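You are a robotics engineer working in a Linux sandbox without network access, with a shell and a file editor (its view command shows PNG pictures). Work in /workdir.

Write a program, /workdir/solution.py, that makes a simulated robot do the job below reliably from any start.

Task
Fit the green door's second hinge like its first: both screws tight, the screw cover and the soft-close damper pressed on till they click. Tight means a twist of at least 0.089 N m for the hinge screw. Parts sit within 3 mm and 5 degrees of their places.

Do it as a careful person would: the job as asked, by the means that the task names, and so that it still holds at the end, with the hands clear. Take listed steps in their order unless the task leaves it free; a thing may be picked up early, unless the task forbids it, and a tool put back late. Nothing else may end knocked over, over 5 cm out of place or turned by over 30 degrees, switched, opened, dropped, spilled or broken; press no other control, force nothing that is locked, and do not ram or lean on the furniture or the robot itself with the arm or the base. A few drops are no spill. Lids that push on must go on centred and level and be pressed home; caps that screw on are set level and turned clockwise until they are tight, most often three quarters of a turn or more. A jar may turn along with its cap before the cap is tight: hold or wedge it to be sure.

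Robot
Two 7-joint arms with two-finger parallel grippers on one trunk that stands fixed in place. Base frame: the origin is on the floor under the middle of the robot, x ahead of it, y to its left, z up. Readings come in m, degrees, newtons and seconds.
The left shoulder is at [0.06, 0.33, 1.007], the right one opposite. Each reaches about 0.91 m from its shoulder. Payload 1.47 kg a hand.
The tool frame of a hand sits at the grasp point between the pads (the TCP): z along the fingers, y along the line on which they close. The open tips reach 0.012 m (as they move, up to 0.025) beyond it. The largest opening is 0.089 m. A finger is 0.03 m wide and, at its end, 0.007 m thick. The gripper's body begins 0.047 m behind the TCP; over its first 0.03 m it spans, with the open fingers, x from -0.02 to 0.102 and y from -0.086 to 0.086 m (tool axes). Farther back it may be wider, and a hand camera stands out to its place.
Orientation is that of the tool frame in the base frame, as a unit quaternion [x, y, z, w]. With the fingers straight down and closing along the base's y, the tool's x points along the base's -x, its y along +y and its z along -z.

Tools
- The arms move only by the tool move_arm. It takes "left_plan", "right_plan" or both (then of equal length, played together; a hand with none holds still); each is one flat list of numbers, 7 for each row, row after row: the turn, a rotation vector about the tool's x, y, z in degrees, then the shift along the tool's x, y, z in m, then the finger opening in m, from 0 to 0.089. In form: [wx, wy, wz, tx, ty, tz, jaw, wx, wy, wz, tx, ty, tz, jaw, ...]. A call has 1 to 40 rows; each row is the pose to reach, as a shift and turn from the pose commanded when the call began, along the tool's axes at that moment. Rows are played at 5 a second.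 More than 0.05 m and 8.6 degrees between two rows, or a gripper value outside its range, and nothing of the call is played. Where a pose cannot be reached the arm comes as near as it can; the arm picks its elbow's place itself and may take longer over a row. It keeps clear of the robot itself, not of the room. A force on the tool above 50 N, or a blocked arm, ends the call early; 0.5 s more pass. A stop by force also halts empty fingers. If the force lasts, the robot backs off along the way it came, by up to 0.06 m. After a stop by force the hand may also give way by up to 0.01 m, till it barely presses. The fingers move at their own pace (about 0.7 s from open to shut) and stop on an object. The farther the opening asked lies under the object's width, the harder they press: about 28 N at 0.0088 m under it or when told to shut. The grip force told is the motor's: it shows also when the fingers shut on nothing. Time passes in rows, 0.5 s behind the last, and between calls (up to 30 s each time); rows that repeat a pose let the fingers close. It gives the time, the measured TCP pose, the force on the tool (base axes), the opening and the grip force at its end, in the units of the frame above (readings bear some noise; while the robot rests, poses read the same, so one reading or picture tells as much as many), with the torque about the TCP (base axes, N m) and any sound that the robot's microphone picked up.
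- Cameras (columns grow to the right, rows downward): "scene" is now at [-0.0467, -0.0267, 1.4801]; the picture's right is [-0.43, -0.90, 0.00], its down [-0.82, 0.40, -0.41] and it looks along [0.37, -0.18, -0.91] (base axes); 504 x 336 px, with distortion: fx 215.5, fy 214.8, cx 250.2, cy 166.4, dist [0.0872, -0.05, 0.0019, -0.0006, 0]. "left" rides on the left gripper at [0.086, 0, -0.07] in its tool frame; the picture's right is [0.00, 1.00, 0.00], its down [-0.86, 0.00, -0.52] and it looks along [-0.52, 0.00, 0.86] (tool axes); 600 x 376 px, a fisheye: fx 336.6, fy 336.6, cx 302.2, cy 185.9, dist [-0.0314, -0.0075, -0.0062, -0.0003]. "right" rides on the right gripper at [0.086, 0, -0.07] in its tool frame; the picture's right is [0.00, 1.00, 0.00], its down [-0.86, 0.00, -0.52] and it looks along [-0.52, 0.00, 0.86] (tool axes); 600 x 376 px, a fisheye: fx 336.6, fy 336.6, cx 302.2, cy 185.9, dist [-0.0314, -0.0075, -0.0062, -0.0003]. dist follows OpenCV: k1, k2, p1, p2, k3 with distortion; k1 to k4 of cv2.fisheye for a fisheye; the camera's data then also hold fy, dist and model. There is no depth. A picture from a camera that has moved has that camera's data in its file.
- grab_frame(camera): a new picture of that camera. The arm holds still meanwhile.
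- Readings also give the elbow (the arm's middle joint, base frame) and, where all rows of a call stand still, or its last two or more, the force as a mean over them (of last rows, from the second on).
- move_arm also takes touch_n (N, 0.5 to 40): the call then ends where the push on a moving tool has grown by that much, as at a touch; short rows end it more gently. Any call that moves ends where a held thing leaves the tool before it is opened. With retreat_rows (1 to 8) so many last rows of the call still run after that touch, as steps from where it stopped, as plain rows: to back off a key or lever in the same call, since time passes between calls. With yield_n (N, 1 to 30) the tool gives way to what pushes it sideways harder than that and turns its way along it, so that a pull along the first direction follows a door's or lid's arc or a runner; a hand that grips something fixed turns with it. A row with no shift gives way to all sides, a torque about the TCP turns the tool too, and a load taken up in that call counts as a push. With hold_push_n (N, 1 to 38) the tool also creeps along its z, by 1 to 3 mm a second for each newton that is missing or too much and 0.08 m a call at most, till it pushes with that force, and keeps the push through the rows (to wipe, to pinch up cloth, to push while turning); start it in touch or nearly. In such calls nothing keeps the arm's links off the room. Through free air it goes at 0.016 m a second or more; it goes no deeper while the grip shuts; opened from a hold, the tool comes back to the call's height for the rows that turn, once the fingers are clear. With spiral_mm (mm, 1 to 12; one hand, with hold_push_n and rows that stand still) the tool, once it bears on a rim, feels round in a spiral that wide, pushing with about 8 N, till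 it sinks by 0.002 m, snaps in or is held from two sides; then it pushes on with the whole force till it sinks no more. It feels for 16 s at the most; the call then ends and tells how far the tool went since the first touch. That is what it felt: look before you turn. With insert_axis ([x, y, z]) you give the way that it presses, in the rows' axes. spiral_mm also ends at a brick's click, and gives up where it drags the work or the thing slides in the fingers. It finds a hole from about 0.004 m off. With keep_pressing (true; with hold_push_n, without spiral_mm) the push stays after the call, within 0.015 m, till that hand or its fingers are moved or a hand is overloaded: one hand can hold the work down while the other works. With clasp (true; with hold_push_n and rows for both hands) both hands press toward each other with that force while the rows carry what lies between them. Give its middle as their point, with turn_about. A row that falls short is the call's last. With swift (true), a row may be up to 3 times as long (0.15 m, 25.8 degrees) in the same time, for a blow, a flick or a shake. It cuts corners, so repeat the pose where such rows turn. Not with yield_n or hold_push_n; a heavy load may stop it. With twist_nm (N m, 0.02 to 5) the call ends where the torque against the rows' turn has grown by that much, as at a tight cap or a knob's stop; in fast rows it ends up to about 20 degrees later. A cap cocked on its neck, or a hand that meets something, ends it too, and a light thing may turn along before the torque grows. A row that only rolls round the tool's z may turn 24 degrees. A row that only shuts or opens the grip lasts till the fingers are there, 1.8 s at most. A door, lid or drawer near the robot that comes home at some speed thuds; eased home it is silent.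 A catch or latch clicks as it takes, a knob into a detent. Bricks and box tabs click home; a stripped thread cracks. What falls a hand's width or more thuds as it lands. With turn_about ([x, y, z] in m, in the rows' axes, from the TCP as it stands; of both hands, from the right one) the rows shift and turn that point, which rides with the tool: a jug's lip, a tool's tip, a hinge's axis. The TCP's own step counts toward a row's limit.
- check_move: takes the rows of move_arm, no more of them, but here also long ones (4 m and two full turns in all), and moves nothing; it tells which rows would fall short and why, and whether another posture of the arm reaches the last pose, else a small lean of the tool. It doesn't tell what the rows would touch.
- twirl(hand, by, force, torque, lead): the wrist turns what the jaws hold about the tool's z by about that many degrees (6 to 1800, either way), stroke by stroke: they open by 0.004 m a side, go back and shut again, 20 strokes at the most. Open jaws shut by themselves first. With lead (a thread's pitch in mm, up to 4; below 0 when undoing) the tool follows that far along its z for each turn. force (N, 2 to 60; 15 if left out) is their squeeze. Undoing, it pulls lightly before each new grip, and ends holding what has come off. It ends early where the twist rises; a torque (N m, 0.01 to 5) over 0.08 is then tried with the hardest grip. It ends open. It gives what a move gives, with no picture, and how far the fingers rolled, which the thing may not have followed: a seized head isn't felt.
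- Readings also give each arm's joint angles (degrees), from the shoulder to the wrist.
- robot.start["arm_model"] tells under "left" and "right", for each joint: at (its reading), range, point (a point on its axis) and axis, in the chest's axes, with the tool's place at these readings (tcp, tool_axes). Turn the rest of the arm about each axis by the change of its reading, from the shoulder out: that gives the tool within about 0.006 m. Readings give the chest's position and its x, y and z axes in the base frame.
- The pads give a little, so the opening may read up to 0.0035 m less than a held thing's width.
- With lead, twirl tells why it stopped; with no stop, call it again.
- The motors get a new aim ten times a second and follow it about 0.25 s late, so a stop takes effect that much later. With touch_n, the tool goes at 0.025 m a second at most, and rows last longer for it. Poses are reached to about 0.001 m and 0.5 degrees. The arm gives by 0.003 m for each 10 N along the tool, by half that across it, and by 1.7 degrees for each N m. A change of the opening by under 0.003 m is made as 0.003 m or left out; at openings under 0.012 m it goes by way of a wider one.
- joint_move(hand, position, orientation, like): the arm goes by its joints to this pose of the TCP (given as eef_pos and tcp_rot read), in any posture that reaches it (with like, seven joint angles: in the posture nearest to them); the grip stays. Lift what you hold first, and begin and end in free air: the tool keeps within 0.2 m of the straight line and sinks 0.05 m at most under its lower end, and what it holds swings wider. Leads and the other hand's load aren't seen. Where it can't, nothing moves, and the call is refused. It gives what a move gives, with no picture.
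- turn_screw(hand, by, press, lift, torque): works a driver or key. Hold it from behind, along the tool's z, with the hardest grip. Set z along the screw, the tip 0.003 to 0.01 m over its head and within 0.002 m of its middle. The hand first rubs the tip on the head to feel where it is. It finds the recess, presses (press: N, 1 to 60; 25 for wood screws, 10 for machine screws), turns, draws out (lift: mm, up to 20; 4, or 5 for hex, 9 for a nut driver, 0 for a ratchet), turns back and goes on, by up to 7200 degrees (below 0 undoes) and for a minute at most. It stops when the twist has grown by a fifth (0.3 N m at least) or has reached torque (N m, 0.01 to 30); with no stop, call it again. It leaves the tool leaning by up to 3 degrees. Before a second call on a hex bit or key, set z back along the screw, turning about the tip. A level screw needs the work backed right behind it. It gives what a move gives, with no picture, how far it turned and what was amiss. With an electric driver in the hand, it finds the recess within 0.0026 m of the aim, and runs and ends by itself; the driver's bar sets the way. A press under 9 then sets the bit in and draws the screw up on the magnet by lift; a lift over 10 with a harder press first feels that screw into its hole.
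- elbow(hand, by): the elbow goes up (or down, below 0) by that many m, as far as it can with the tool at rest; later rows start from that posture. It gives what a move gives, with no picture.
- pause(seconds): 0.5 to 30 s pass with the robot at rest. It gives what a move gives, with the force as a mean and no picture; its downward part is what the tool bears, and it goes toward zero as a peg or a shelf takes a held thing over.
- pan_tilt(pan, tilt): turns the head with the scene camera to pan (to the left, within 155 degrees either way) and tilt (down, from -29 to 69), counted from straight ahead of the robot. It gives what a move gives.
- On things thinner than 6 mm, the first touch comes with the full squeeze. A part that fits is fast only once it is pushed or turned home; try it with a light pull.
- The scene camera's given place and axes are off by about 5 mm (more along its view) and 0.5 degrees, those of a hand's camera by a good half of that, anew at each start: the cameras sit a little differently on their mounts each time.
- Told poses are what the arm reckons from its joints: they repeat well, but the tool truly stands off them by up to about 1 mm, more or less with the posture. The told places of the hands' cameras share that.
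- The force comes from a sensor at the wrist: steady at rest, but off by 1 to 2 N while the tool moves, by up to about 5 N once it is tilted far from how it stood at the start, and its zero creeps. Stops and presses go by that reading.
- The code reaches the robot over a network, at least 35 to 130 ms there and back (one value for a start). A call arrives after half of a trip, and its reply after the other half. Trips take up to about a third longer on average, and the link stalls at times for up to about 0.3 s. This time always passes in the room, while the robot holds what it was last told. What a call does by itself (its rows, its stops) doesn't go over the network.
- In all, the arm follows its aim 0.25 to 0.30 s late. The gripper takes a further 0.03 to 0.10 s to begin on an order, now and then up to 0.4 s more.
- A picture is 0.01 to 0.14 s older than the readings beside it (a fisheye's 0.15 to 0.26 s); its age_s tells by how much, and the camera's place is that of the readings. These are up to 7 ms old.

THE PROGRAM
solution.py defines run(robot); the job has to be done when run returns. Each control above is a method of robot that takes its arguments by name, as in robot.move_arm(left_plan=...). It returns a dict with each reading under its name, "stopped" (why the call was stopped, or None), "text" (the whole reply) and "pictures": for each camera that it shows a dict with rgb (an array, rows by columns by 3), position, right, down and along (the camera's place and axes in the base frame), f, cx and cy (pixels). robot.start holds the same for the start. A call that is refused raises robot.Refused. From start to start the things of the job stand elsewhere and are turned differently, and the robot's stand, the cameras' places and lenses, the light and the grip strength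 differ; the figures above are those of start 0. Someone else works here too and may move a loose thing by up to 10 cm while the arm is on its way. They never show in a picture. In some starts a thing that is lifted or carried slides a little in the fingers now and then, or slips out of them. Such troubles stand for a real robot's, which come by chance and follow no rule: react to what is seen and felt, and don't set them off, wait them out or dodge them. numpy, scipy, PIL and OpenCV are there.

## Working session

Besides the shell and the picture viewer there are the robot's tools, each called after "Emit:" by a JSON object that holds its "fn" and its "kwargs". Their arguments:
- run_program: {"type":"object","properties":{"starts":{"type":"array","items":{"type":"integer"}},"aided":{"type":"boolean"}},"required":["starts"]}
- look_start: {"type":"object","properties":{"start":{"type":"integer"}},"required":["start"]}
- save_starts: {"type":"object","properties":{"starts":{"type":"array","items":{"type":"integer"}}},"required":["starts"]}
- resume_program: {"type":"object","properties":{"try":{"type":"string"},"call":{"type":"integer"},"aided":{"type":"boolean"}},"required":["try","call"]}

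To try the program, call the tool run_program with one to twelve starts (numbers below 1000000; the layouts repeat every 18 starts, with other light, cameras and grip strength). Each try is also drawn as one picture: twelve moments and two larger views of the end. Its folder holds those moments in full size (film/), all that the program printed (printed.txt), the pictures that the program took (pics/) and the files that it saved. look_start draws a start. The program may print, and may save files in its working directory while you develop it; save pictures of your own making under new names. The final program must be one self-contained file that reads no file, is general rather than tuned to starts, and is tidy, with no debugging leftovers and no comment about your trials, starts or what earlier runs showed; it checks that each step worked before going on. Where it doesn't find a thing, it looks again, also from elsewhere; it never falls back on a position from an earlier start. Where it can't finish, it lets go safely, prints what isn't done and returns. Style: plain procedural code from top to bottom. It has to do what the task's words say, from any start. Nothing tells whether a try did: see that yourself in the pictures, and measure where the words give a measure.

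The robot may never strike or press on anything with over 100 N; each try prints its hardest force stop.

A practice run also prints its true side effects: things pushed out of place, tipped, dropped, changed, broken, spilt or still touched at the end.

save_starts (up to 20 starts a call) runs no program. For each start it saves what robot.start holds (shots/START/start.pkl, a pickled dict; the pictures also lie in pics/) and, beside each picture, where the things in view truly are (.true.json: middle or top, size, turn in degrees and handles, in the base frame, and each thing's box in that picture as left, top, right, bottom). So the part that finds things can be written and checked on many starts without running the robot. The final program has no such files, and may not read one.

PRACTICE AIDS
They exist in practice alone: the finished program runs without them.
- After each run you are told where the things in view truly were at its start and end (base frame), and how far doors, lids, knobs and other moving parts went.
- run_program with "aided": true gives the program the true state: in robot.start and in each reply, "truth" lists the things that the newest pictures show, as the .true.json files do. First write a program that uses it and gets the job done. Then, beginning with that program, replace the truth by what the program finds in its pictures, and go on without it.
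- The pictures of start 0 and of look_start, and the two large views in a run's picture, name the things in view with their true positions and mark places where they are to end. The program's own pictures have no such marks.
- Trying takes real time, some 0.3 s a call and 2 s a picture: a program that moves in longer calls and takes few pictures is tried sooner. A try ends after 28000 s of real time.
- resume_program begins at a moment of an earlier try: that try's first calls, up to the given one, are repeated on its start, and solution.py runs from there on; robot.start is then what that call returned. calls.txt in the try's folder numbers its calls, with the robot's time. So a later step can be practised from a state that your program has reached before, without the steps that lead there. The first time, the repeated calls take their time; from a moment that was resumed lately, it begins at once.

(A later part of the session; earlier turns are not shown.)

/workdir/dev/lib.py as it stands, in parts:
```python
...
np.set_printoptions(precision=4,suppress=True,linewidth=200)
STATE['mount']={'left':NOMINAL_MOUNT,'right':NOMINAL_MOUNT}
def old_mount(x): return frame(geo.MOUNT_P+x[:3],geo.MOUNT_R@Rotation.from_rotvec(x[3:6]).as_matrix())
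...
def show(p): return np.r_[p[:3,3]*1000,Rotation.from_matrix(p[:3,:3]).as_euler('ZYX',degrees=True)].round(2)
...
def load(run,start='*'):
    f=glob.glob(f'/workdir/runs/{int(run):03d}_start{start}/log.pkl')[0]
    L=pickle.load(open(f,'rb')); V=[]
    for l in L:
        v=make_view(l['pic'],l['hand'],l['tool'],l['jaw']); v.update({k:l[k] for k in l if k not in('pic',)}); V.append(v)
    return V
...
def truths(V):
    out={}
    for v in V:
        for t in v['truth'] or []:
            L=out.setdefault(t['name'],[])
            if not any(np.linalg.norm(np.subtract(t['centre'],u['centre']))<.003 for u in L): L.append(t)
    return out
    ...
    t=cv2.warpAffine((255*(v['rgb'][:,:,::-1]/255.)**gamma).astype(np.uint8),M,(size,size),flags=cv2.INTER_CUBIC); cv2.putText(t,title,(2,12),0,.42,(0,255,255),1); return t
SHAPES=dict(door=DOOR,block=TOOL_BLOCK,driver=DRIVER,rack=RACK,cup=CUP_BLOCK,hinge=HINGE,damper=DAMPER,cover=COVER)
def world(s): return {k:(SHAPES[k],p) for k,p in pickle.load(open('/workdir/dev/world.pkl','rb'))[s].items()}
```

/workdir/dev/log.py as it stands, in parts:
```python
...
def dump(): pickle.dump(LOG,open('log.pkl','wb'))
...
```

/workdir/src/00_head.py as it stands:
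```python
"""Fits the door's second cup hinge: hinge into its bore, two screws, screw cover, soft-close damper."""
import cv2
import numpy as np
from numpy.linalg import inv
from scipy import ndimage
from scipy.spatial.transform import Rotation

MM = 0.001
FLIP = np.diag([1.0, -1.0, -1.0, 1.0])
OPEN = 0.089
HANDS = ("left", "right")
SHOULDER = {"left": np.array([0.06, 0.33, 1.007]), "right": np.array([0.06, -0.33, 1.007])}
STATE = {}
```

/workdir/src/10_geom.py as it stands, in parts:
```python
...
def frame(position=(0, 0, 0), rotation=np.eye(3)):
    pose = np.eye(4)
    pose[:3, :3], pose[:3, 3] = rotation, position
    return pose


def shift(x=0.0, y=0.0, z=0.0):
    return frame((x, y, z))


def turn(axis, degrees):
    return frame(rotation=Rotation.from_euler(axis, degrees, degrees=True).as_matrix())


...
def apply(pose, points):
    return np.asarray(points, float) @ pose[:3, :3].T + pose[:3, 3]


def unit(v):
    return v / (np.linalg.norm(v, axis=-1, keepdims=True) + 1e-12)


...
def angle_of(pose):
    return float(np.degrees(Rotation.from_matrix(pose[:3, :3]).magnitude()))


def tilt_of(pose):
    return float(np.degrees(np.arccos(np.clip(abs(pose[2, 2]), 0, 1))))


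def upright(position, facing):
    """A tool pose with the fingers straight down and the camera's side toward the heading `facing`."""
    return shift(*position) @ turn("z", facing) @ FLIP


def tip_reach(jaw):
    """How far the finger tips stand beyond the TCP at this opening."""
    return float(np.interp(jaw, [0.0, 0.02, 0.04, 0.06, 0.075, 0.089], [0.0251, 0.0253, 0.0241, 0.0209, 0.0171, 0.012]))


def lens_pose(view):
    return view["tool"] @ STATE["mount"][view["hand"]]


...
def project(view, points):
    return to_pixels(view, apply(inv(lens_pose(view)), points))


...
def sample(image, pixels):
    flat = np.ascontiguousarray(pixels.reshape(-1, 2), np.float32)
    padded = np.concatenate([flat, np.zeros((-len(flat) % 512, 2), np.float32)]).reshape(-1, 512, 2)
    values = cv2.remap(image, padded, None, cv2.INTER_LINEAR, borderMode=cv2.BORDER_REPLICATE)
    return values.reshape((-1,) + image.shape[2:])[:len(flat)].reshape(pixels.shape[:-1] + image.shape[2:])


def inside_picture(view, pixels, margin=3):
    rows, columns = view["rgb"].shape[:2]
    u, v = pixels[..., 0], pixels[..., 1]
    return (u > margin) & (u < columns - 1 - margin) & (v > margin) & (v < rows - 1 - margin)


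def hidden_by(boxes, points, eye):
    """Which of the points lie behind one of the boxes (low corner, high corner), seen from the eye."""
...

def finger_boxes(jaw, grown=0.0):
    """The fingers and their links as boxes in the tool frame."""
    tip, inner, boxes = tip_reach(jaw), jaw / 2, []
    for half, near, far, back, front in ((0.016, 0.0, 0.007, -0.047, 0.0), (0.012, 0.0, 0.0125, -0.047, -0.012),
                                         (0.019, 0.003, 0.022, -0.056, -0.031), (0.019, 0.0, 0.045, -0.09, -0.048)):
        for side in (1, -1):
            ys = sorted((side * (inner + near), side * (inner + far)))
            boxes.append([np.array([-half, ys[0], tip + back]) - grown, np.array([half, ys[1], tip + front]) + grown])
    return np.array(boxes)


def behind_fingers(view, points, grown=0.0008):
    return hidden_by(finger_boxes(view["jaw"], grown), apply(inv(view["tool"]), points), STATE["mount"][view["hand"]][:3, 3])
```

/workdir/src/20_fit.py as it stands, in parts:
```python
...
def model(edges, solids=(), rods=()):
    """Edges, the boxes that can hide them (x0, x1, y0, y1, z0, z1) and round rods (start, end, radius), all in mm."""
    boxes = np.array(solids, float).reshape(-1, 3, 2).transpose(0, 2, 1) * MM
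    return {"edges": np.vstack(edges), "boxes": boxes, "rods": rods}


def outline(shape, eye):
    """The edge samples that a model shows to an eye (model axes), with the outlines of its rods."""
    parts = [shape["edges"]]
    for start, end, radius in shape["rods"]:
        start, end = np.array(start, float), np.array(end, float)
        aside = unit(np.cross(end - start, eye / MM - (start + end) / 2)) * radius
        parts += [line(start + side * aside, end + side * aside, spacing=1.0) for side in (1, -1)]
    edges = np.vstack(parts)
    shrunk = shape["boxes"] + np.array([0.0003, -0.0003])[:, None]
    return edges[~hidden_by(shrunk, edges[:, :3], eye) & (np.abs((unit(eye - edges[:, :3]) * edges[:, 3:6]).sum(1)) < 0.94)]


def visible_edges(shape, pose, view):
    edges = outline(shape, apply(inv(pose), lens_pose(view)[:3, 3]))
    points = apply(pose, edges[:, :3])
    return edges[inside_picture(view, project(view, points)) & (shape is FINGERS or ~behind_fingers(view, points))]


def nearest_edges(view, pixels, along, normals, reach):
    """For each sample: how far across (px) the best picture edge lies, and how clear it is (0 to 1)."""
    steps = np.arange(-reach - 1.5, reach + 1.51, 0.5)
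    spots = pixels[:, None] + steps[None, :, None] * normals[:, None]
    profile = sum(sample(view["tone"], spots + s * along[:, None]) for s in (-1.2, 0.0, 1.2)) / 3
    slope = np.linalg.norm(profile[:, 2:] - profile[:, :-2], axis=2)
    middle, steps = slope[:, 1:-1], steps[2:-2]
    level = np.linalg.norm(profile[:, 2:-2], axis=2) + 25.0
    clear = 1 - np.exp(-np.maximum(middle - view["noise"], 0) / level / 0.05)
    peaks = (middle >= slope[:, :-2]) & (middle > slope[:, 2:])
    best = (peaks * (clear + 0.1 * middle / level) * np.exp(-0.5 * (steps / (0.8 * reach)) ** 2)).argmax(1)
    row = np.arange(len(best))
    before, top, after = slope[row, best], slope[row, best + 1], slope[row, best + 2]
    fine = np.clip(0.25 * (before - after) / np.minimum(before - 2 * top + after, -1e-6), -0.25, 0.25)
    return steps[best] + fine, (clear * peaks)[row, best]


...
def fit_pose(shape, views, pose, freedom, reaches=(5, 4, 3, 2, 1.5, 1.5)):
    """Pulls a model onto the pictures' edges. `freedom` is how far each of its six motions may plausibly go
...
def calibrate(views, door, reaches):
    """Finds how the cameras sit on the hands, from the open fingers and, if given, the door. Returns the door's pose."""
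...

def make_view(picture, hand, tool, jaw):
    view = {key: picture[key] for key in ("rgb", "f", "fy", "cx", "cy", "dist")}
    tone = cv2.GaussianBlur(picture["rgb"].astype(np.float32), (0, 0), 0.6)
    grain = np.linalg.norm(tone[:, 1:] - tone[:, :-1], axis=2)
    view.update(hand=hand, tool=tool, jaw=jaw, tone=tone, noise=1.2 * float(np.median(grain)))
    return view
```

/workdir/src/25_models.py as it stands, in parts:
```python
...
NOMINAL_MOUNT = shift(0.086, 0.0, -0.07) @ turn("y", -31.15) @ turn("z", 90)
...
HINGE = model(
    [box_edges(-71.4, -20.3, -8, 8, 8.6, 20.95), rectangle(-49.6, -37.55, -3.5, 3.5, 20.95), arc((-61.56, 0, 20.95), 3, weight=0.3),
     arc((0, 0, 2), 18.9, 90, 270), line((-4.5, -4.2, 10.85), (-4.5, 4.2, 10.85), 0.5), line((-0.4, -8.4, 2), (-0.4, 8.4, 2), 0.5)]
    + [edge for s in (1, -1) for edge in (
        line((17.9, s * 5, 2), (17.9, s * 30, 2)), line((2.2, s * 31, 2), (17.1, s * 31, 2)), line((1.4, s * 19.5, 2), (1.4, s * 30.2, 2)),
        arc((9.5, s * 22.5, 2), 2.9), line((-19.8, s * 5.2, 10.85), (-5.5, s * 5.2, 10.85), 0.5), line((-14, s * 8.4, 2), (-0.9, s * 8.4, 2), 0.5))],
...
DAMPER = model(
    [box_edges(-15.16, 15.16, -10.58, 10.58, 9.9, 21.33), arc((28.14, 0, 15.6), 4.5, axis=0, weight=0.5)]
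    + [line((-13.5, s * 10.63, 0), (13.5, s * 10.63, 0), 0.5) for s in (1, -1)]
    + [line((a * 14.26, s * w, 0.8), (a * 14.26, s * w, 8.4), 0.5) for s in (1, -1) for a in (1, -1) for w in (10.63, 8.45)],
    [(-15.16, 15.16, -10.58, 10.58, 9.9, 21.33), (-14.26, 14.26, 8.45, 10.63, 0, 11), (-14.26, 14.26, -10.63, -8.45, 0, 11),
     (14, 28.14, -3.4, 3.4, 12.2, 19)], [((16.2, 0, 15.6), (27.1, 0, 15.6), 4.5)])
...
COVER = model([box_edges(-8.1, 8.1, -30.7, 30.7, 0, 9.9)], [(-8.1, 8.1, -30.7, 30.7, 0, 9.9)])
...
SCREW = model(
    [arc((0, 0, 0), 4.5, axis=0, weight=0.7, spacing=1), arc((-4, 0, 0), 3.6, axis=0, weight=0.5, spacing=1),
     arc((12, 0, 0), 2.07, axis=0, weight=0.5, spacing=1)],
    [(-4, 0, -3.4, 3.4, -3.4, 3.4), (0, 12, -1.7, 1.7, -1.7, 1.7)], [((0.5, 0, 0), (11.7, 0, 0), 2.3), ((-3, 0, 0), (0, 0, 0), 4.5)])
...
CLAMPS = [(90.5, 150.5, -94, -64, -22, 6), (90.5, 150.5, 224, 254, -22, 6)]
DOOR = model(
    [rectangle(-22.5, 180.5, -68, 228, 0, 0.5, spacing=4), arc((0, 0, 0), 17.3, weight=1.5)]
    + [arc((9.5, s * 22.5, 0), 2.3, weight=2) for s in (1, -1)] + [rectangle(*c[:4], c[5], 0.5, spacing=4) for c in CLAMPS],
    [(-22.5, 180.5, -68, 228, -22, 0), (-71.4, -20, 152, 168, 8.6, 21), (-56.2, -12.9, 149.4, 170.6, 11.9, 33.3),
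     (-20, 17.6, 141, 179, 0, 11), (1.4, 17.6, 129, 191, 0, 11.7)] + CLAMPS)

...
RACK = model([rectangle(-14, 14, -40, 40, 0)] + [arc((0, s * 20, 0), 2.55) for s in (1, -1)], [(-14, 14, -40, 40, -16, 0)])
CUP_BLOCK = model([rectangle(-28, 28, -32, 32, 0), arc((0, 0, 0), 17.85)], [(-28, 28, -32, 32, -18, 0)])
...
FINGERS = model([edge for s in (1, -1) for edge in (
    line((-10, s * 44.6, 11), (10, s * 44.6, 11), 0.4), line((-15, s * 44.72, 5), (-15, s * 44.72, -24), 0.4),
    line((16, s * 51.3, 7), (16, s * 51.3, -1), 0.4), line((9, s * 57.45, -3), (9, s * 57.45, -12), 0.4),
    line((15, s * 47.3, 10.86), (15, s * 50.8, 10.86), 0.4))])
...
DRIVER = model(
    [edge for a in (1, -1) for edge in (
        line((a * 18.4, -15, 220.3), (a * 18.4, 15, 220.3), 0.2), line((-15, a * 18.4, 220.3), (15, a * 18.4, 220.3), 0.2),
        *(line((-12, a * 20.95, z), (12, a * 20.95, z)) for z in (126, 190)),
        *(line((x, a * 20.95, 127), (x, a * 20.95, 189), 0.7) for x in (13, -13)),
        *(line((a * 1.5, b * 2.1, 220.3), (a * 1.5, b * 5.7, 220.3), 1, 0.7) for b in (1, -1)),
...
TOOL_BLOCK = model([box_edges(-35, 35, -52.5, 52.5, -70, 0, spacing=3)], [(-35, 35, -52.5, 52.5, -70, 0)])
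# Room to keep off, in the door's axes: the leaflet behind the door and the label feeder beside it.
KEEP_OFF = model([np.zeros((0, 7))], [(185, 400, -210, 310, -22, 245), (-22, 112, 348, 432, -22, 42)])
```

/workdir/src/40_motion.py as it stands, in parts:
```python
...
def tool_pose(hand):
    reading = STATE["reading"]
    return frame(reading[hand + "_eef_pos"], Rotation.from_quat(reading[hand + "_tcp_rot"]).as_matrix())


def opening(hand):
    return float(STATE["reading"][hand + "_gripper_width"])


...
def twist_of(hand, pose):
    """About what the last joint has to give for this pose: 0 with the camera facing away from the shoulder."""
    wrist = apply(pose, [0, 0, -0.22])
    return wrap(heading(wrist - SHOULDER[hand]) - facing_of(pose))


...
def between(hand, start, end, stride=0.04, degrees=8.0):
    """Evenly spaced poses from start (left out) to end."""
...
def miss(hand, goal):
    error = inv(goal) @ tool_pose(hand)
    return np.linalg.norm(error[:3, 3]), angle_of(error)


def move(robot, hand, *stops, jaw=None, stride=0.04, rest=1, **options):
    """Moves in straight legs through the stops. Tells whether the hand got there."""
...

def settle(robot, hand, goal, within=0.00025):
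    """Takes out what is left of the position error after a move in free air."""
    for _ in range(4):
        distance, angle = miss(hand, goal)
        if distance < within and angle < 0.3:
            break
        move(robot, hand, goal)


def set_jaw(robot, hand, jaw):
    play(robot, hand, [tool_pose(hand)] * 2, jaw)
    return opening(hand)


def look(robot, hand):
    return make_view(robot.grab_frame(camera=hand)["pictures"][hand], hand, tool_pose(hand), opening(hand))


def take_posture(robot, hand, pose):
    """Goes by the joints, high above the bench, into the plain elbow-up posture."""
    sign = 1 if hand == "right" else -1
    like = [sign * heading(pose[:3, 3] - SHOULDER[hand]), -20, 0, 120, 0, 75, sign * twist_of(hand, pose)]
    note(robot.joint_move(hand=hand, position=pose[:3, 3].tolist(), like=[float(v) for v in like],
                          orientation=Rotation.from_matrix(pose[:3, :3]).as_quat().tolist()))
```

View /workdir/view/a.png

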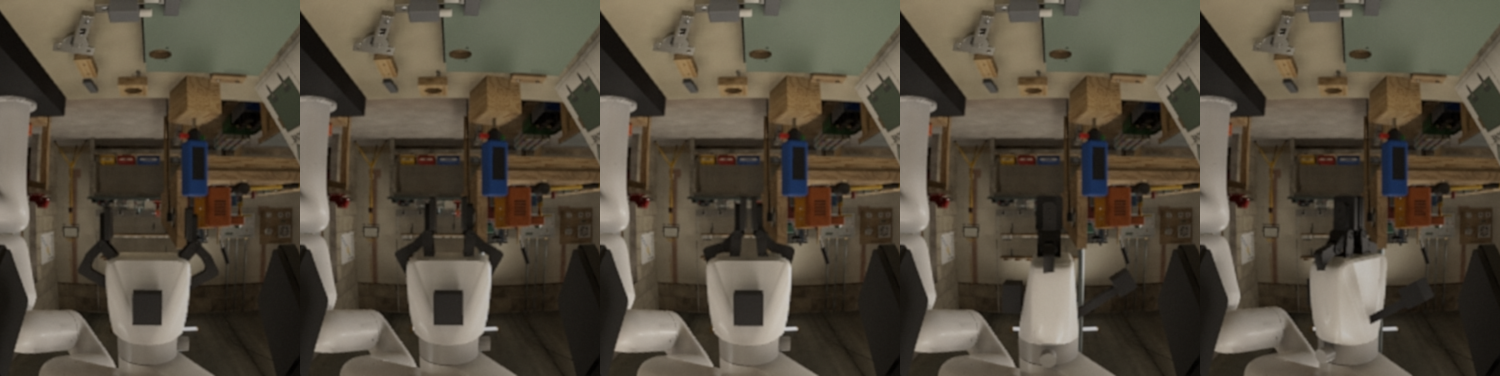

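```bash
cd /workdir; python3 - <<'E'
s=open('src/00_head.py').read()
s=s[:s.index('MM = ')]+'''MM = 0.001
FLIP = np.diag([1.0, -1.0, -1.0, 1.0])
OPEN = 0.089
HANDS = ("left", "right")
SHOULDER = {"left": np.array([0.06, 0.33, 1.007]), "right": np.array([0.06, -0.33, 1.007])}
SURE = 0.38  # the share of a model's edges that the pictures have to confirm

# What the program knows: the last reading, the jaws' orders, the cameras' mounts, the bench's height,
# the poses of the things that it has found, and what each hand holds (name, pose in the tool frame).
STATE = {}


class Setback(Exception):
    """A check has failed; the step has to be taken up again."""

'''
open('src/00_head.py','w').write(s)

s=open('src/10_geom.py').read()
s=s[:s.index('def behind_fingers')]+'''def box_points(box, step):
    """Points over the faces of a box (low corner, high corner)."""
    axes = [np.linspace(low, high, int(np.ceil((high - low) / step)) + 1) for low, high in box.T]
    grid = np.stack(np.meshgrid(*axes, indexing="ij"), -1).reshape(-1, 3)
    return grid[((grid == box[0]) | (grid == box[1])).any(1)]


def box_distance(boxes, points):
    """How far each point lies outside the nearest box; below zero inside."""
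    gaps = np.maximum(boxes[:, 0] - points[:, None], points[:, None] - boxes[:, 1])
    return (np.linalg.norm(np.maximum(gaps, 0), axis=2) + np.minimum(gaps.max(2), 0)).min(1)


def grown(boxes, margin):
    return boxes + np.array([[-margin], [margin]])


def top_of(shape, pose):
    return max(apply(pose, box_points(box, 1.0))[:, 2].max() for box in shape["boxes"])

'''
s=s.replace('def finger_boxes(jaw, grown=0.0):','def finger_boxes(jaw):').replace('''[np.array([-half, ys[0], tip + back]) - grown, np.array([half, ys[1], tip + front]) + grown]''','''[[-half, ys[0], tip + back], [half, ys[1], tip + front]]''')
open('src/10_geom.py','w').write(s)

s=open('src/20_fit.py').read()
s=s.replace('''    shrunk = shape["boxes"] + np.array([0.0003, -0.0003])[:, None]
    return edges[~hidden_by(shrunk, edges[:, :3], eye) & (np.abs((unit(eye - edges[:, :3]) * edges[:, 3:6]).sum(1)) < 0.94)]''','''    end_on = np.abs((unit(eye - edges[:, :3]) * edges[:, 3:6]).sum(1)) > 0.94
    return edges[~hidden_by(grown(shape["boxes"], -0.0003), edges[:, :3], eye) & ~end_on]''')
a=s.index('def visible_edges'); b=s.index('def nearest_edges')
s=s[:a]+'''def screens(view, shape):
    """What may hide a model in a view, as (boxes, pose): the fingers, what they hold and the other known things."""
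    things = list(STATE["things"].items()) + [(name, view["tool"] @ grip) for name, grip in view["held"]]
    return [(grown(finger_boxes(view["jaw"]), 0.0008), view["tool"])] + [
        (grown(SHAPES[name]["boxes"], -0.0005), pose) for name, pose in things if SHAPES[name] is not shape and name != "keep off"]


def visible_edges(shape, pose, view):
    eye = lens_pose(view)[:3, 3]
    edges = outline(shape, apply(inv(pose), eye))
    points = apply(pose, edges[:, :3])
    shown = inside_picture(view, project(view, points))
    for boxes, place in screens(view, shape) if shape is not FINGERS else ():
        shown &= ~hidden_by(boxes, apply(inv(place), points), apply(inv(place), eye))
    return edges[shown]


'''+s[b:]
s=s.replace("def make_view(picture, hand, tool, jaw):","def make_view(picture, hand, tool, jaw, held=()):").replace("jaw=jaw, tone","jaw=jaw, held=held, tone")
open('src/20_fit.py','w').write(s)

s=open('src/25_models.py').read()
s=s.replace('''    [(-22.5, 180.5, -68, 228, -22, 0), (-71.4, -20, 152, 168, 8.6, 21), (-56.2, -12.9, 149.4, 170.6, 11.9, 33.3),
     (-20, 17.6, 141, 179, 0, 11), (1.4, 17.6, 129, 191, 0, 11.7)] + CLAMPS)''','''    [(-22.5, 180.5, -68, 228, -22, 0)])
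DOOR_FITTINGS = model([], [(-71.4, -20, 152, 168, 8.6, 21), (-56.2, -12.9, 149.4, 170.6, 11.9, 33.3),
                           (-20, 17.6, 141, 179, 0, 11), (1.4, 17.6, 129, 191, 0, 11.7)] + CLAMPS)''')
s=s.replace('model([np.zeros((0, 7))], [','model([], [')
s+='''
# The gripper's body, its camera and the wrist in the tool frame.
HAND_BODY = model([], [(-38, 38, -56, 56, -170, -50), (30, 110, -22, 22, -125, -55), (-58, 0, -20, 20, -135, -88),
                       (-50, 50, -50, 50, -240, -170)])

SHAPES = {"door": DOOR, "fittings": DOOR_FITTINGS, "keep off": KEEP_OFF, "rack": RACK, "cup block": CUP_BLOCK,
          "tool block": TOOL_BLOCK, "driver": DRIVER, "hinge": HINGE, "damper": DAMPER, "cover": COVER,
          "first screw": SCREW, "second screw": SCREW}
SCREWS = ("first screw", "second screw")
LOOSE_PARTS = ("hinge", "damper", "cover") + SCREWS

# The parts' places in the hinge's axes.
SEATS = {"hinge": np.eye(4), "cover": shift(0.0095, 0, 0.00175), "damper": shift(-0.041, 0, 0.0119)}
HOLES = [shift(0.0095, side * 0.0225, 0.002) @ turn("y", 90) for side in (-1, 1)]
'''
open('src/25_models.py','w').write(s)
s=open('src/20_fit.py').read()
s=s.replace('"edges": np.vstack(edges)','"edges": np.vstack([np.zeros((0, 7)), *edges])')
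open('src/20_fit.py','w').write(s)

s=open('src/40_motion.py').read()
a=s.index('def settle'); b=s.index('def set_jaw')
s=s[:a]+s[b:]
s=s.replace('''    return make_view(robot.grab_frame(camera=hand)["pictures"][hand], hand, tool_pose(hand), opening(hand))''','''    picture = robot.grab_frame(camera=hand)["pictures"][hand]
    return make_view(picture, hand, tool_pose(hand), opening(hand), [STATE["held"][hand]] if hand in STATE["held"] else [])''')
open('src/40_motion.py','w').write(s)
E
cat > src/30_search.py <<'E'

# ---------------------------------------------------------------- searching the pictures

def open_pixels(view, shape, above):
    """A picture that is 1 where the view is free of the fingers and of the known things that rise above a height."""
    free = np.zeros(view["rgb"].shape[:2], np.uint8)
    free[3:-3, 3:-3] = 1
    for boxes, pose in screens(view, shape):
        if top_of({"boxes": boxes}, pose) > above:
            for box in grown(boxes, 0.001):
                pixels = project(view, apply(pose, box_points(box, 0.02)))
                cv2.fillConvexPoly(free, cv2.convexHull(pixels.round().astype(np.int32)), 0)
    return cv2.erode(free, np.ones((5, 5), np.uint8)).astype(np.float32)


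def around(place, reach):
    return place[0] - reach, place[0] + reach, place[1] - reach, place[1] + reach


def level_grid(area, cell, height):
    xs, ys = np.arange(area[0], area[1], cell), np.arange(area[2], area[3], cell)
    return np.stack(np.meshgrid(xs, ys, [height], indexing="ij"), -1)[:, :, 0]


def from_above(view, grid, cell):
    """The picture laid out on a level grid, smoothed to the grid's fineness, and the pixels that it came from."""
    pixels = project(view, grid)
    coarse = 0.45 * cell * view["f"] / max(lens_pose(view)[2, 3] - grid[0, 0, 2], 0.03)
    return sample(cv2.GaussianBlur(view["tone"], (0, 0), coarse), pixels), pixels


def edge_maps(views, masks, grid, cell):
    """For eight directions: how clearly the views agree on an edge that runs that way at each spot of a level grid."""
    total, seen = np.zeros((8,) + grid.shape[:2], np.float32), np.full(grid.shape[:2], 0.5, np.float32)
    for view, mask in zip(views, masks):
        image, pixels = from_above(view, grid, cell)
        free, level = sample(mask, pixels), np.linalg.norm(image, axis=2) + 25.0
        a, b = cv2.Sobel(image, -1, 0, 1, scale=0.125), cv2.Sobel(image, -1, 1, 0, scale=0.125)
        aa, ab, bb = ((p * q).sum(2) / level ** 2 for p, q in ((a, a), (a, b), (b, b)))
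        across = [np.sqrt(np.maximum(aa * np.sin(t) ** 2 - ab * np.sin(2 * t) + bb * np.cos(t) ** 2, 0))
                  for t in np.arange(8, dtype=np.float32) * np.float32(np.pi / 8)]
        for k in range(8):
            strength = 1 - np.exp(-np.maximum(across[k] - 1.2 * across[k - 4] - 0.006, 0) / 0.035)
            total[k] += free * cv2.dilate(strength, cv2.getStructuringElement(cv2.MORPH_CROSS, (3, 3)))
        seen += free
    return total / seen


def top_edges(shape, rest, count=90):
    """Up to `count` samples of the edges that a model in this resting pose shows from above, in the bench's axes."""
    edges = outline(shape, apply(inv(rest), rest[:3, 3] + [0, 0, 5.0]))
    edges = np.c_[apply(rest, edges[:, :3]), edges[:, 3:6] @ rest[:3, :3].T, edges[:, 6]]
    edges = edges[(edges[:, 6] >= 0.5) & (np.abs(edges[:, 5]) < 0.6)]
    return edges[np.unique(np.linspace(0, len(edges) - 1, count).astype(int))]


def search(shape, rests, views, area, cell, turns, count=4):
    """Tries a model at every spot of an area, in each resting pose and turn. Returns the likeliest poses."""
    top, storey, maps = top_of(shape, rests[0]), 3 * cell, {}
    masks = [open_pixels(view, shape, top) for view in views]
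    size = level_grid(area, cell, top).shape[:2]
    best, choice, tried = np.zeros(size, np.float32), np.zeros(size, int), []
    for rest in rests:
        edges = top_edges(shape, rest)
        middle = (edges[:, :3].max(0) + edges[:, :3].min(0)) / 2 * [1, 1, 0]
        levels = np.round((edges[:, 2] - top) / storey).astype(int)
        for level in set(levels) - set(maps):
            maps[level] = edge_maps(views, masks, level_grid(area, cell, top + level * storey), cell)
        rim = int(np.linalg.norm(edges[:, :2] - middle[:2], axis=1).max() / cell) + 2
        padded = {level: np.pad(maps[level], ((0, 0), (rim, rim), (rim, rim))) for level in set(levels)}
        for degrees in turns:
            spin = turn("z", degrees) @ shift(*-middle)
            offsets = np.round(apply(spin, edges[:, :3])[:, :2] / cell).astype(int) + rim
            bins = np.round((np.degrees(np.arctan2(edges[:, 4], edges[:, 3])) + degrees) / 22.5).astype(int) % 8
            score = np.zeros(size, np.float32)
            for (i, j), level, k in zip(offsets, levels, bins):
                score += padded[level][k, i:i + size[0], j:j + size[1]]
            score /= len(edges)
            choice[score > best] = len(tried)
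            best = np.maximum(best, score)
            tried.append(spin @ rest)
    peaks = np.argwhere((best == ndimage.maximum_filter(best, 5)) & (best > 0.05))
    peaks = peaks[np.argsort(-best[tuple(peaks.T)])[:count]]
    return [shift(area[0] + i * cell, area[2] + j * cell) @ tried[choice[i, j]] for i, j in peaks]


def specks(views, area, height, count=8):
    """The spots of a level where most views show something small on a plain ground, the strongest first."""
    grid, layers = level_grid(area, MM, height), []
    for view in views:
        image, pixels = from_above(view, grid, MM)
        ground = cv2.medianBlur(image.astype(np.uint8), 21).astype(np.float32)
        odd = np.linalg.norm(image - ground, axis=2) / (np.linalg.norm(ground, axis=2) + 25.0)
        free = sample(open_pixels(view, None, height), pixels)
        share = cv2.GaussianBlur(free, (0, 0), 2.5)
        layers.append(np.where(share > 0.6, cv2.GaussianBlur(odd * free, (0, 0), 2.5) / np.maximum(share, 0.6), np.inf))
    layers = np.sort(layers, axis=0)
    seen = np.isfinite(layers).sum(0)
    strength = np.where(seen > 1, np.take_along_axis(layers, (seen // 3)[None], 0)[0], 0.0)
    peaks = np.argwhere((strength == ndimage.maximum_filter(strength, 17)) & (strength > 0.03))
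    spots = grid[tuple(peaks[np.argsort(-strength[tuple(peaks.T)])].T)]
    return [spot for spot in spots if room_at(spot[None], columns=False) > 0.002][:count]


def resting_poses(name, floor):
    """How a thing can lie on a level at this height."""
    if name == "hinge":
        tilts = np.radians([19, 9, -1, -12])
        return [shift(z=floor + 0.0115 * np.cos(t) + 0.0175 * abs(np.sin(t))) @ turn("y", -np.degrees(t)) for t in tilts]
    if name in SCREWS:
        return [shift(z=floor + 0.0041) @ turn("y", 12.5)]
    return [shift(z=floor - SHAPES[name]["boxes"][:, 0, 2].min())]


def best_fit(shape, views, guesses, freedom, reaches=(5, 4, 3, 2, 1.5, 1.5)):
    fits = [fit_pose(shape, views, guess, freedom, reaches) for guess in guesses]
    return max(fits, key=lambda fit: fit[1], default=(np.eye(4), 0.0))


def locate(name, views, area, floor):
    """The best pose of a thing that lies on this level within the area, and the share of edges that confirm it."""
    shape, rests = SHAPES[name], resting_poses(name, floor)
    if name in SCREWS:
        guesses = search(shape, rests, views, area, 0.0006, range(0, 360, 12), 3)
        guesses += [turn_about(guess, [0.004, 0, 0], 180) for guess in guesses]
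        return best_fit(shape, views, guesses, (2, 2, 0.5, 0.1, 0.7, 10), (3, 2, 1.5, 1.5))
    guesses = search(shape, rests, views, area, 0.0015, range(0, 360, 4))
    if name == "damper":
        guesses += [guess @ turn("z", 180) for guess in guesses[:2]]
    return best_fit(shape, views, guesses, (3, 3, 3, 6, 6, 4) if name == "hinge" else (3, 3, 0.7, 0.5, 0.5, 4))


def turn_about(pose, point, degrees):
    """The pose turned about the vertical through one of its own points."""
    centre = apply(pose, point)
    return shift(*centre) @ turn("z", degrees) @ shift(*-centre) @ pose

E
cat > src/50_world.py <<'E'

# ---------------------------------------------------------------- keeping clear of things

def room_at(points, things=None, columns=True):
    """The least distance from the points to the known things. With `columns` the space under a thing counts as taken."""
    room = 0.1
    for name, pose in (STATE["things"] if things is None else things).items():
        boxes, local = SHAPES[name]["boxes"].copy(), apply(inv(pose), points)
        if columns and pose[2, 2] > 0.7:
            boxes[:, 0, 2] = -1.0
        near = ((local > boxes[:, 0].min(0) - room) & (local < boxes[:, 1].max(0) + room)).all(1)
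        room = min(room, box_distance(boxes, local[near]).min(initial=room))
    return room


def hand_points(*jaws, held=None):
    """Points over the fingers at these openings, over the gripper's body with 8 mm to spare, and over a held thing."""
    points = [box_points(box, 0.008 if k > 3 else 0.005) for jaw in jaws for k, box in enumerate(finger_boxes(jaw))]
    points += [box_points(box, 0.022) for box in grown(HAND_BODY["boxes"], 0.008)]
    if held:
        points += [apply(held[1], box_points(box, 0.008)) for box in SHAPES[held[0]]["boxes"]]
    return np.vstack(points)


def at_height(pose, height):
    return shift(z=height - pose[2, 3]) @ pose


def arrive(robot, hand, *stops, **options):
    """Moves through free air; anything but a clean arrival is a setback."""
    if not move(robot, hand, *stops, **options):
        raise Setback(f"the {hand} hand did not get there: {STATE['reading']['stopped'] or 'out of reach'}")


def travel(robot, hand, goal, jaw=None):
    """Lifts the hand as far as the things on the way need, takes it across and lowers it to the goal."""
    start, points = tool_pose(hand), hand_points(opening(hand), jaw or opening(hand), held=STATE["held"].get(hand))
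    needed = min(0.012, max(room_at(apply(start, points)), room_at(apply(goal, points))) - 0.002)
    for height in np.arange(max(start[2, 3], goal[2, 3]), 1.2, 0.012):
        over = [at_height(start, height), at_height(goal, height)]
        if all(room_at(apply(pose, points)) > max(needed, 0.003) for pose in between(hand, *over, stride=0.02)):
            break
    if height > start[2, 3] + 0.001 and jaw is not None:
        arrive(robot, hand, over[0])
    arrive(robot, hand, *[pose for pose in over if height > min(start[2, 3], goal[2, 3]) + 0.001], goal, jaw=jaw, rest=2)


def parking(hand):
    side = np.sign(SHOULDER[hand][1])
    return upright((0.25, side * 0.52, 1.1), side * 45)


def park(robot, hand):
    if miss(hand, parking(hand))[0] > 0.02:
        travel(robot, hand, parking(hand))


def give_way_to(robot, hand):
    park(robot, HANDS[1 - HANDS.index(hand)])


def strain(hand, tool):
    """A cost for how awkward a tool pose is for an arm; infinite where it is out of its easy range."""
    outward = unit((tool[:3, 3] - SHOULDER[hand]) * [1, 1, 0])
    wrist = apply(tool, [0, 0, -0.247]) - 0.076 * outward - SHOULDER[hand]
    span, twist, lean = np.linalg.norm(wrist), abs(twist_of(hand, tool)), np.degrees(np.arcsin(tool[:3, 2] @ outward))
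    if not 0.13 < span < 0.625 or twist > 158 or lean > 20 or tilt_of(tool) > 30:
        return np.inf
    return (twist / 130) ** 4 + (span / 0.56) ** 8 + (0.17 / span) ** 6 + (tilt_of(tool) / 20) ** 2


# ---------------------------------------------------------------- finding the things

HIGH_LOOKS = (("right", 0.40, -0.26, 0), ("right", 0.40, -0.06, 90), ("right", 0.34, -0.18, 155),
              ("left", 0.40, 0.16, 0), ("left", 0.40, 0.0, -90))
LOW_LOOKS = (("left", -0.11, -0.06, 180), ("left", -0.11, 0.20, -165), ("right", -0.11, 0.10, 180), ("right", -0.11, -0.13, 155))
FURTHER_LOOKS = (("right", -0.10, -0.21, 20), ("right", -0.07, -0.05, 90), ("right", -0.07, 0.06, 0), ("right", 0.04, 0.03, 120),
                 ("left", -0.06, 0.10, -90), ("left", -0.07, 0.26, 0), ("left", -0.08, 0.30, 90), ("left", 0.04, 0.12, -120))


def look_round(robot, looks, origin, height):
    """Takes a picture from each stop (hand, x, y, facing) that is clear and can be reached."""
    views = []
    for hand, x, y, facing in looks:
        stop = upright((origin[0] + x, origin[1] + y, height), facing)
        while room_at(apply(stop, hand_points(OPEN))) < 0.015:
            stop = shift(z=0.02) @ stop
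        give_way_to(robot, hand)
        try:
            travel(robot, hand, stop, OPEN)
        except Setback as setback:
            print(setback)
        views.append(look(robot, hand))
    return views


def bench_area():
    x, y = STATE["things"]["door"][:2, 3]
    return x - 0.22, x + 0.18, y - 0.28, y + 0.38


def find_fixtures(robot):
    """Finds the door and the driver in its block from high above and calibrates the cameras. Returns the views."""
    things, views = STATE["things"], []
    for aside in (0.0, -0.12, 0.12):
        views += look_round(robot, HIGH_LOOKS, (0.0, aside), 1.05)
        calibrate(views, None, (20, 14, 10, 7, 4, 2))
        guesses = search(DOOR, [shift(z=0.762)], views, (0.2, 0.8, -0.45, 0.45), 0.002, range(-40, 41, 2), 1)
        door = calibrate(views, guesses[0], (10, 7, 5, 3, 2, 1.5))
        if fit_pose(DOOR, views, door, [1] * 6, (1.5,))[1] < 0.5:
            continue
        STATE["bench"] = door[2, 3] - 0.022
        things.update({"door": door, "fittings": door, "keep off": door})
        block, share = locate("tool block", views, (0.25, 0.7, -0.48, 0.45), STATE["bench"])
        if share > SURE:
            things.update({"tool block": block, "driver": block @ shift(z=-0.064)})
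            return views
    raise Setback("the door or the driver's block is not to be seen")


def find_screws(views, floor):
    """The screws that lie on a level and are not yet known, as (pose, share), the surest first."""
    found = []
    for spot in specks(views, bench_area(), floor + 0.003):
        pose, share = locate(SCREWS[0], views, around(spot, 0.015), floor)
        others = [fit[0] for fit in found] + [STATE["things"][name] for name in SCREWS if name in STATE["things"]]
        if share > SURE and all(np.linalg.norm((pose - other)[:3, 3]) > 0.007 for other in others):
            found.append((pose, share))
    return sorted(found, key=lambda fit: -fit[1])


def find_parts(robot, names, views=()):
    """Searches the bench, then the door's face, for these things, with more and more views."""
    things, views = STATE["things"], list(views)
    for name in names:
        things.pop(name, None)
    for looks, height in ((LOW_LOOKS, 0.92), (FURTHER_LOOKS, 0.90), (HIGH_LOOKS, 1.05)):
        views += look_round(robot, looks, (0.0, 0.0) if looks is HIGH_LOOKS else things["door"][:2, 3], height)
        for floor in (STATE["bench"], things["door"][2, 3]):
            for name in [name for name in names if name not in things]:
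                fits = find_screws(views, floor) if name in SCREWS else [locate(name, views, bench_area(), floor)]
                if fits and fits[0][1] > SURE:
                    things[name] = fits[0][0]
        if all(name in things for name in names):
            return views
    raise Setback("not to be seen: " + ", ".join(name for name in names if name not in things))


def survey(robot):
    for hand in HANDS:
        move(robot, hand, at_height(tool_pose(hand), 1.11), jaw=OPEN)
        take_posture(robot, hand, parking(hand))
    views = find_parts(robot, ("rack", "cup block") + LOOSE_PARTS, find_fixtures(robot))
    door = calibrate(views, STATE["things"]["door"], (3, 2, 1.5, 1.5))
    STATE["things"].update({"door": door, "fittings": door, "keep off": door})
    STATE["bench"] = door[2, 3] - 0.022

E
cat > src/60_pick.py <<'E'

# ---------------------------------------------------------------- picking parts up and laying them down

def pinch(tips, spin, lean, width):
    """A tool pose in a part's axes: the middle of the finger tips at `tips` (mm), closed on this width (mm)."""
    return shift(*np.multiply(tips, MM)) @ turn("z", spin) @ FLIP @ turn("y", lean) @ shift(z=-tip_reach(width * MM))


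def grips(name):
    """The ways to take a part: (tool pose in its axes, width in mm, cost, whether the part can be fitted from it)."""
    if name == "hinge":
        return [(pinch((x, 0, z), spin, lean, 16), 16, abs(x + 38) / 15 + abs(z - 6) / 6 + spin / 200, True)
                for x in (-38, -46, -56) for z in (6, 10.5) for spin in (0, 180) for lean in (0, 9, -9)]
    if name == "damper":
        return ([(pinch((x, 0, z), spin, lean, 21.2), 21.2, abs(x) / 8 + (z - 8) / 8 + spin / 400, True)
                 for x in (0, -7, 7) for z in (8, 13) for spin in (0, 180) for lean in (0, 12, -12)]
                + [(pinch((6.5, y, 8), spin, 0, 43.3), 43.3, 1 + abs(y) / 10, False) for y in (0, -10, 10) for spin in (90, -90)])
    if name == "cover":
        return ([(pinch((x, 0, 2), spin, 0, 61.4), 61.4, abs(x) / 6, True) for x in (0, -4, 4, -8, 8) for spin in (0, 180)]
                + [(pinch((0, y, 2 + abs(lean) / 4), spin, lean, 16.2), 16.2, abs(y) / 25, False)
                   for y in (0, -12, 12, -24, 24, -34, 34) for spin in (90, -90) for lean in (0, 12, -12)])
    level = turn("y", -12.5)
    return ([(level @ pinch((x, 0, -4.1), spin, 0, 5), 4.6 if x > 15 else 9, abs(x - 18.5) / 30, (x, spin) == (18.5, 180))
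             for x in (18.5, 9, 2, -5, -12) for spin in (0, 180)]
            + [(level @ pinch((4, y, -4.1), spin, 0, 16), 16.5, 3 + abs(y) / 10, False) for y in (0, -6, 6, -11, 11) for spin in (90, -90)])


def seats_of(name):
    """The poses in which a part is to end; the cover may face either way."""
    if name in SCREWS:
        return []
    seat = STATE["things"]["door"] @ SEATS[name]
    return [seat, seat @ turn("z", 180)] if name == "cover" else [seat]


def grip_options(name, pose, things):
    """The grips that the hands can take on a part lying so among these things, the best first."""
    options, floor = [], STATE["bench"] + (-0.001 if name in SCREWS else 0.001)
    for grip, width, cost, fits in grips(name):
        tool = pose @ grip
        costs = {hand: cost + strain(hand, tool) for hand in HANDS}
        if min(costs.values()) == np.inf:
            continue
        for play_mm in (9.4, 5) if name in SCREWS else (14, 7):
            jaw = max((width + play_mm) * MM, 0.0125)
            points = apply(tool, hand_points(jaw, width * MM))
            room = room_at(points, things)
            if room < 0.001 or points[:, 2].min() < floor:
                continue
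            for hand in HANDS:
                then = min((strain(hand, seat @ grip) for seat in seats_of(name)), default=0.0 if hand == "left" else np.inf)
                final = fits and then < np.inf
                total = costs[hand] + (then if final else 8.0) + 0.004 / room + 4 / play_mm
                if total < np.inf:
                    options.append({"cost": total, "hand": hand, "grip": grip, "tool": tool, "jaw": jaw, "width": width * MM, "final": final})
    return sorted(options, key=lambda option: option["cost"])


def others_than(name):
    return {other: pose for other, pose in STATE["things"].items() if other != name}


def choose_grip(name, before=None):
    """The best grip on a part as it lies now; the one chosen before is kept unless another is clearly better."""
    options = grip_options(name, STATE["things"][name], others_than(name))
    if not options:
        raise Setback(f"there is no room to take the {name}")
    same = [option for option in options if before and option["hand"] == before["hand"]
            and angle_of(inv(option["tool"]) @ before["tool"]) < 30 and option["cost"] < options[0]["cost"] + 1.5]
    return (same or options)[0]


def approach(robot, name):
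    """Brings a hand to just above a part, looking at the part on the way. Returns the grip to take."""
    things, choice = STATE["things"], None
    for _ in range(4):
        choice, views = choose_grip(name, choice), []
        hand, start = choice["hand"], things[name]
        give_way_to(robot, hand)
        for lift in (0.075, 0.03):
            travel(robot, hand, shift(z=lift) @ choice["tool"], choice["jaw"])
            views.append(look(robot, hand))
            floor = things["door"][2, 3] if room_at(start[None, :3, 3], {"door": things["door"]}) < 0.0105 and lies_on_door(start) else STATE["bench"]
            pose, share = locate(name, views[-1:], around(start[:3, 3], 0.03 if name in SCREWS else 0.085), floor)
            print(name, "seen", round(share, 2), show(pose))
            if share < SURE:
                find_parts(robot, [name])
                break
            things[name] = pose
            before, choice = choice, choose_grip(name, choice)
            if choice["hand"] != hand or angle_of(inv(choice["tool"]) @ before["tool"]) > 30:
                break
        else:
            return choice
    raise Setback(f"the {name} does not hold still")


def lies_on_door(pose):
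    local = apply(inv(STATE["things"]["door"]), pose[:3, 3])
    return local[2] > -0.004 and (local[:2] > DOOR["boxes"][0, 0, :2]).all() and (local[:2] < DOOR["boxes"][0, 1, :2]).all()


def feel_down(robot, hand, goal, touch, beyond=0.002):
    """Goes down to a little beyond the goal or to the first touch. Returns how high above the goal the hand ends."""
    for _ in range(2):
        height = tool_pose(hand)[2, 3]
        move(robot, hand, shift(z=-beyond) @ goal, stride=0.004, touch_n=touch)
        left = tool_pose(hand)[2, 3] - goal[2, 3]
        if left < 0.001 or height - tool_pose(hand)[2, 3] < 0.001:
            break
    return left


def check_hold(hand, width):
    if abs(opening(hand) - width) > 0.003:
        raise Setback(f"the {hand} hand does not hold the {STATE['held'][hand][0]}")


def take(robot, name):
    """Picks a part up. Returns the grip."""
    choice = approach(robot, name)
    hand, tool = choice["hand"], choice["tool"]
    arrive(robot, hand, shift(z=0.02) @ tool, jaw=choice["jaw"])
    if feel_down(robot, hand, tool, 2.5, 0.003 if name in SCREWS else 0.0) > 0.002:
        arrive(robot, hand, shift(z=0.04) @ tool)
        raise Setback(f"the fingers met something on their way to the {name}")
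    set_jaw(robot, hand, 0.0)
    grip = inv(choice["grip"])
    STATE["held"][hand] = (name, grip)
    del STATE["things"][name]
    check_hold(hand, choice["width"])
    arrive(robot, hand, shift(z=0.012) @ tool_pose(hand))
    check_hold(hand, choice["width"])
    return choice


def let_go(robot, hand, play=0.012, lift=0.035):
    """Opens a little and lifts the hand off what it held."""
    name, grip = STATE["held"].pop(hand)
    pose = tool_pose(hand) @ grip
    set_jaw(robot, hand, opening(hand) + play)
    STATE["things"][name] = pose
    arrive(robot, hand, shift(z=lift) @ tool_pose(hand))


def with_hinge_fitted(things):
    """The things as they will stand once the hinge is in its bore."""
    return {**things, "hinge": STATE["things"]["door"]}


def lay_down(robot, hand):
    """Lays the held part in an open spot in front of the door, turned so that it is easy to take for fitting."""
    name, grip = STATE["held"][hand]
    door, here = STATE["things"]["door"], tool_pose(hand)[:3, 3]
    crowd = [STATE["things"], with_hinge_fitted(STATE["things"])]
    rest = resting_poses(name, STATE["bench"])[0]
    centre = shift(*-apply(rest, SHAPES[name]["boxes"].mean((0, 1))) * [1, 1, 0])
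    spots = [apply(door, [x, y, -0.02]) for x in np.arange(-0.15, -0.06, 0.015) for y in np.arange(-0.14, 0.3, 0.015)]
    spots.sort(key=lambda spot: 0.03 * np.linalg.norm(spot - here) - min(0.06, *(room_at(spot[None], things) for things in crowd)))
    for spot in spots[:12]:
        poses = [shift(*spot[:2]) @ turn("z", degrees) @ centre @ rest for degrees in range(0, 360, 30)]
        points = hand_points(opening(hand) + 0.012, held=(name, grip))
        rated = [(strain(hand, pose @ inv(grip)) + options[0]["cost"], k) for k, pose in enumerate(poses)
                 if strain(hand, pose @ inv(grip)) < np.inf and room_at(apply(pose @ inv(grip), points)) > 0.005
                 for options in [grip_options(name, pose, crowd[name != "hinge"])] if options and options[0]["final"]]
        if rated:
            tool = poses[min(rated)[1]] @ inv(grip)
            travel(robot, hand, shift(z=0.012) @ tool)
            feel_down(robot, hand, tool, 2.5, 0.004)
            return let_go(robot, hand)
    raise Setback(f"there is no open spot for the {name}")


def fetch(robot, name):
    """Picks a part up with a grip from which it can be fitted, laying it elsewhere first if need be. Returns the hand."""
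    for _ in range(3):
        choice = take(robot, name)
        if choice["final"]:
            return choice["hand"]
        lay_down(robot, choice["hand"])
    raise Setback(f"the {name} cannot be taken the right way")

E
cd dev; python3 - <<'E'
s=open('lib.py').read()
s=s.replace("STATE['mount']={'left':NOMINAL_MOUNT,'right':NOMINAL_MOUNT}","STATE.update(mount={'left':NOMINAL_MOUNT,'right':NOMINAL_MOUNT},things={},held={},bench=.74)",1)
s=s[:s.index('SHAPES=dict(door')]+'''
def behind_fingers(view, points, g=0.0008):
    return hidden_by(grown(finger_boxes(view["jaw"]),g), apply(inv(view["tool"]), points), STATE["mount"][view["hand"]][:3, 3])
def world(s):
    STATE['things']=dict(pickle.load(open('/workdir/dev/world.pkl','rb'))[s]); STATE['bench']=STATE['things']['door'][2,3]-.022; return STATE['things']
'''
open('lib.py','w').write(s)
E
cat > g6.py <<'E'
from lib import *
import time
W={}
for s in range(18):
    V=survey(s); t=truths(V); t0=time.time(); STATE.update(mount={h:NOMINAL_MOUNT for h in HANDS},things={})
    def look_round(robot,looks,origin,height):
        if looks is HIGH_LOOKS: return [V[i] for i in(0,1,2,5,6)]
        if looks is FURTHER_LOOKS: print('FURTHER'); return []
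        return [V[i] for i in(3,4,7,8)]
    find_parts(None,("rack", "cup block") + LOOSE_PARTS,find_fixtures(None)); th=STATE['things']; W[s]=dict(th)
    err=lambda n,tn,off:min(np.linalg.norm(apply(th[n],off)-u['centre']) for u in t[tn])*1000
    print(s,show(th['door'])[:3],np.round([err('hinge','loose cup hinge',(-.0267,0,.0045)),err('damper','soft-close damper',(.0068,0,.011)),err('cover','hinge screw cover',(0,0,.005))]+[err(n,'hinge screw',(.004,0,0)) for n in SCREWS],1),'%.1fs'%(time.time()-t0))
pickle.dump(W,open('world.pkl','wb'))
E
python3 g6.py
```

```text
Traceback (most recent call last):
  File "/workdir/dev/g6.py", line 10, in <module>
    find_parts(None,("rack", "cup block") + LOOSE_PARTS,find_fixtures(None)); th=STATE['things']; W[s]=dict(th)
                                                        ~~~~~~~~~~~~~^^^^^^
  File "<string>", line 741, in find_fixtures
  File "<string>", line 723, in look_round
  File "<string>", line 694, in give_way_to
  File "<string>", line 689, in park
  File "<string>", line 605, in miss
  File "<string>", line 547, in tool_pose
KeyError: 'reading'
```

```bash
cd /workdir/dev; sed -i 's/^    find_parts(None/    import lib; lib.look_round=look_round\n    find_parts(None/' g6.py; python3 g6.py
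cat > g7.py <<'E'
from lib import *
import time
for s in range(18):
    th=world(s); o=[]; t0=time.time()
    for n in('hinge',)+SCREWS+('cover','damper'):
        now=grip_options(n,th[n],others_than(n))
        fut=dict(others_than(n))
        if n!='hinge': fut=with_hinge_fitted(fut)
        if n in('cover','damper'): fut={k:v for k,v in fut.items() if k not in SCREWS and not(n=='damper' and k=='cover')}
        f=grip_options(n,th[n],fut)
        d=lambda L:'NONE' if not L else '%s%s%.1f j%d'%(L[0]['hand'][0],'F' if L[0]['final'] else '-',L[0]['cost'],L[0]['jaw']*1000)
        o.append(n[:3]+' '+d(f)+(' (now %s)'%d(now) if not f or not f[0]['final'] else ''))
    print(s,' | '.join(o),'%.1fs'%(time.time()-t0))
E
python3 g7.py
```

```text
0 [414.45 -54.82 761.56] [1.5 0.9 0.9 0.6 0.4] 39.5s
1 [ 464.43 -105.31  761.14] [1.5 1.3 0.5 0.8 1.1] 25.3s
2 [415.12  -5.68 762.16] [ 0.7  0.6  0.8  1.  69.5] 25.8s
3 [414.67 -55.37 761.38] [0.6 1.  0.9 0.4 0.5] 25.7s
4 [414.54 -55.06 761.69] [1.4 0.9 0.3 0.6 1.3] 25.2s
5 [414.41 -54.88 761.35] [2.1 1.3 1.4 0.8 1.9] 24.8s
6 [414.4  -55.1  761.46] [1.7 1.  0.6 0.6 0.6] 25.1s
7 [413.91 -55.25 762.66] [0.5 0.6 0.8 1.2 0.9] 24.8s
8 [ 464.26 -155.88  762.01] [1.5 0.4 0.9 0.7 0.8] 23.6s
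9 [ 464.42 -104.18  762.03] [0.9 1.4 1.1 0.4 0.5] 22.6s
10 [414.95 -55.69 762.37] [1.4 1.1 0.9 0.5 0.9] 23.7s
11 [414.65 -55.37 762.88] [0.8 1.1 0.5 0.8 1.1] 25.1s
12 [ 415.24 -105.41  761.96] [2.  0.7 1.4 0.9 1.2] 53.4sTraceback (most recent call last):
  File "/workdir/dev/g6.py", line 11, in <module>
    find_parts(None,("rack", "cup block") + LOOSE_PARTS,find_fixtures(None)); th=STATE['things']; W[s]=dict(th)
                                                        ~~~~~~~~~~~~~^^^^^^
  File "<string>", line 753, in find_fixtures
lib.Setback: the door or the driver's block is not to be seen
Traceback (most recent call last):
  File "/workdir/dev/g7.py", line 6, in <module>
    now=grip_options(n,th[n],others_than(n))
  File "<string>", line 839, in grip_options
  File "<string>", line 643, in room_at
KeyError: 'block'
```

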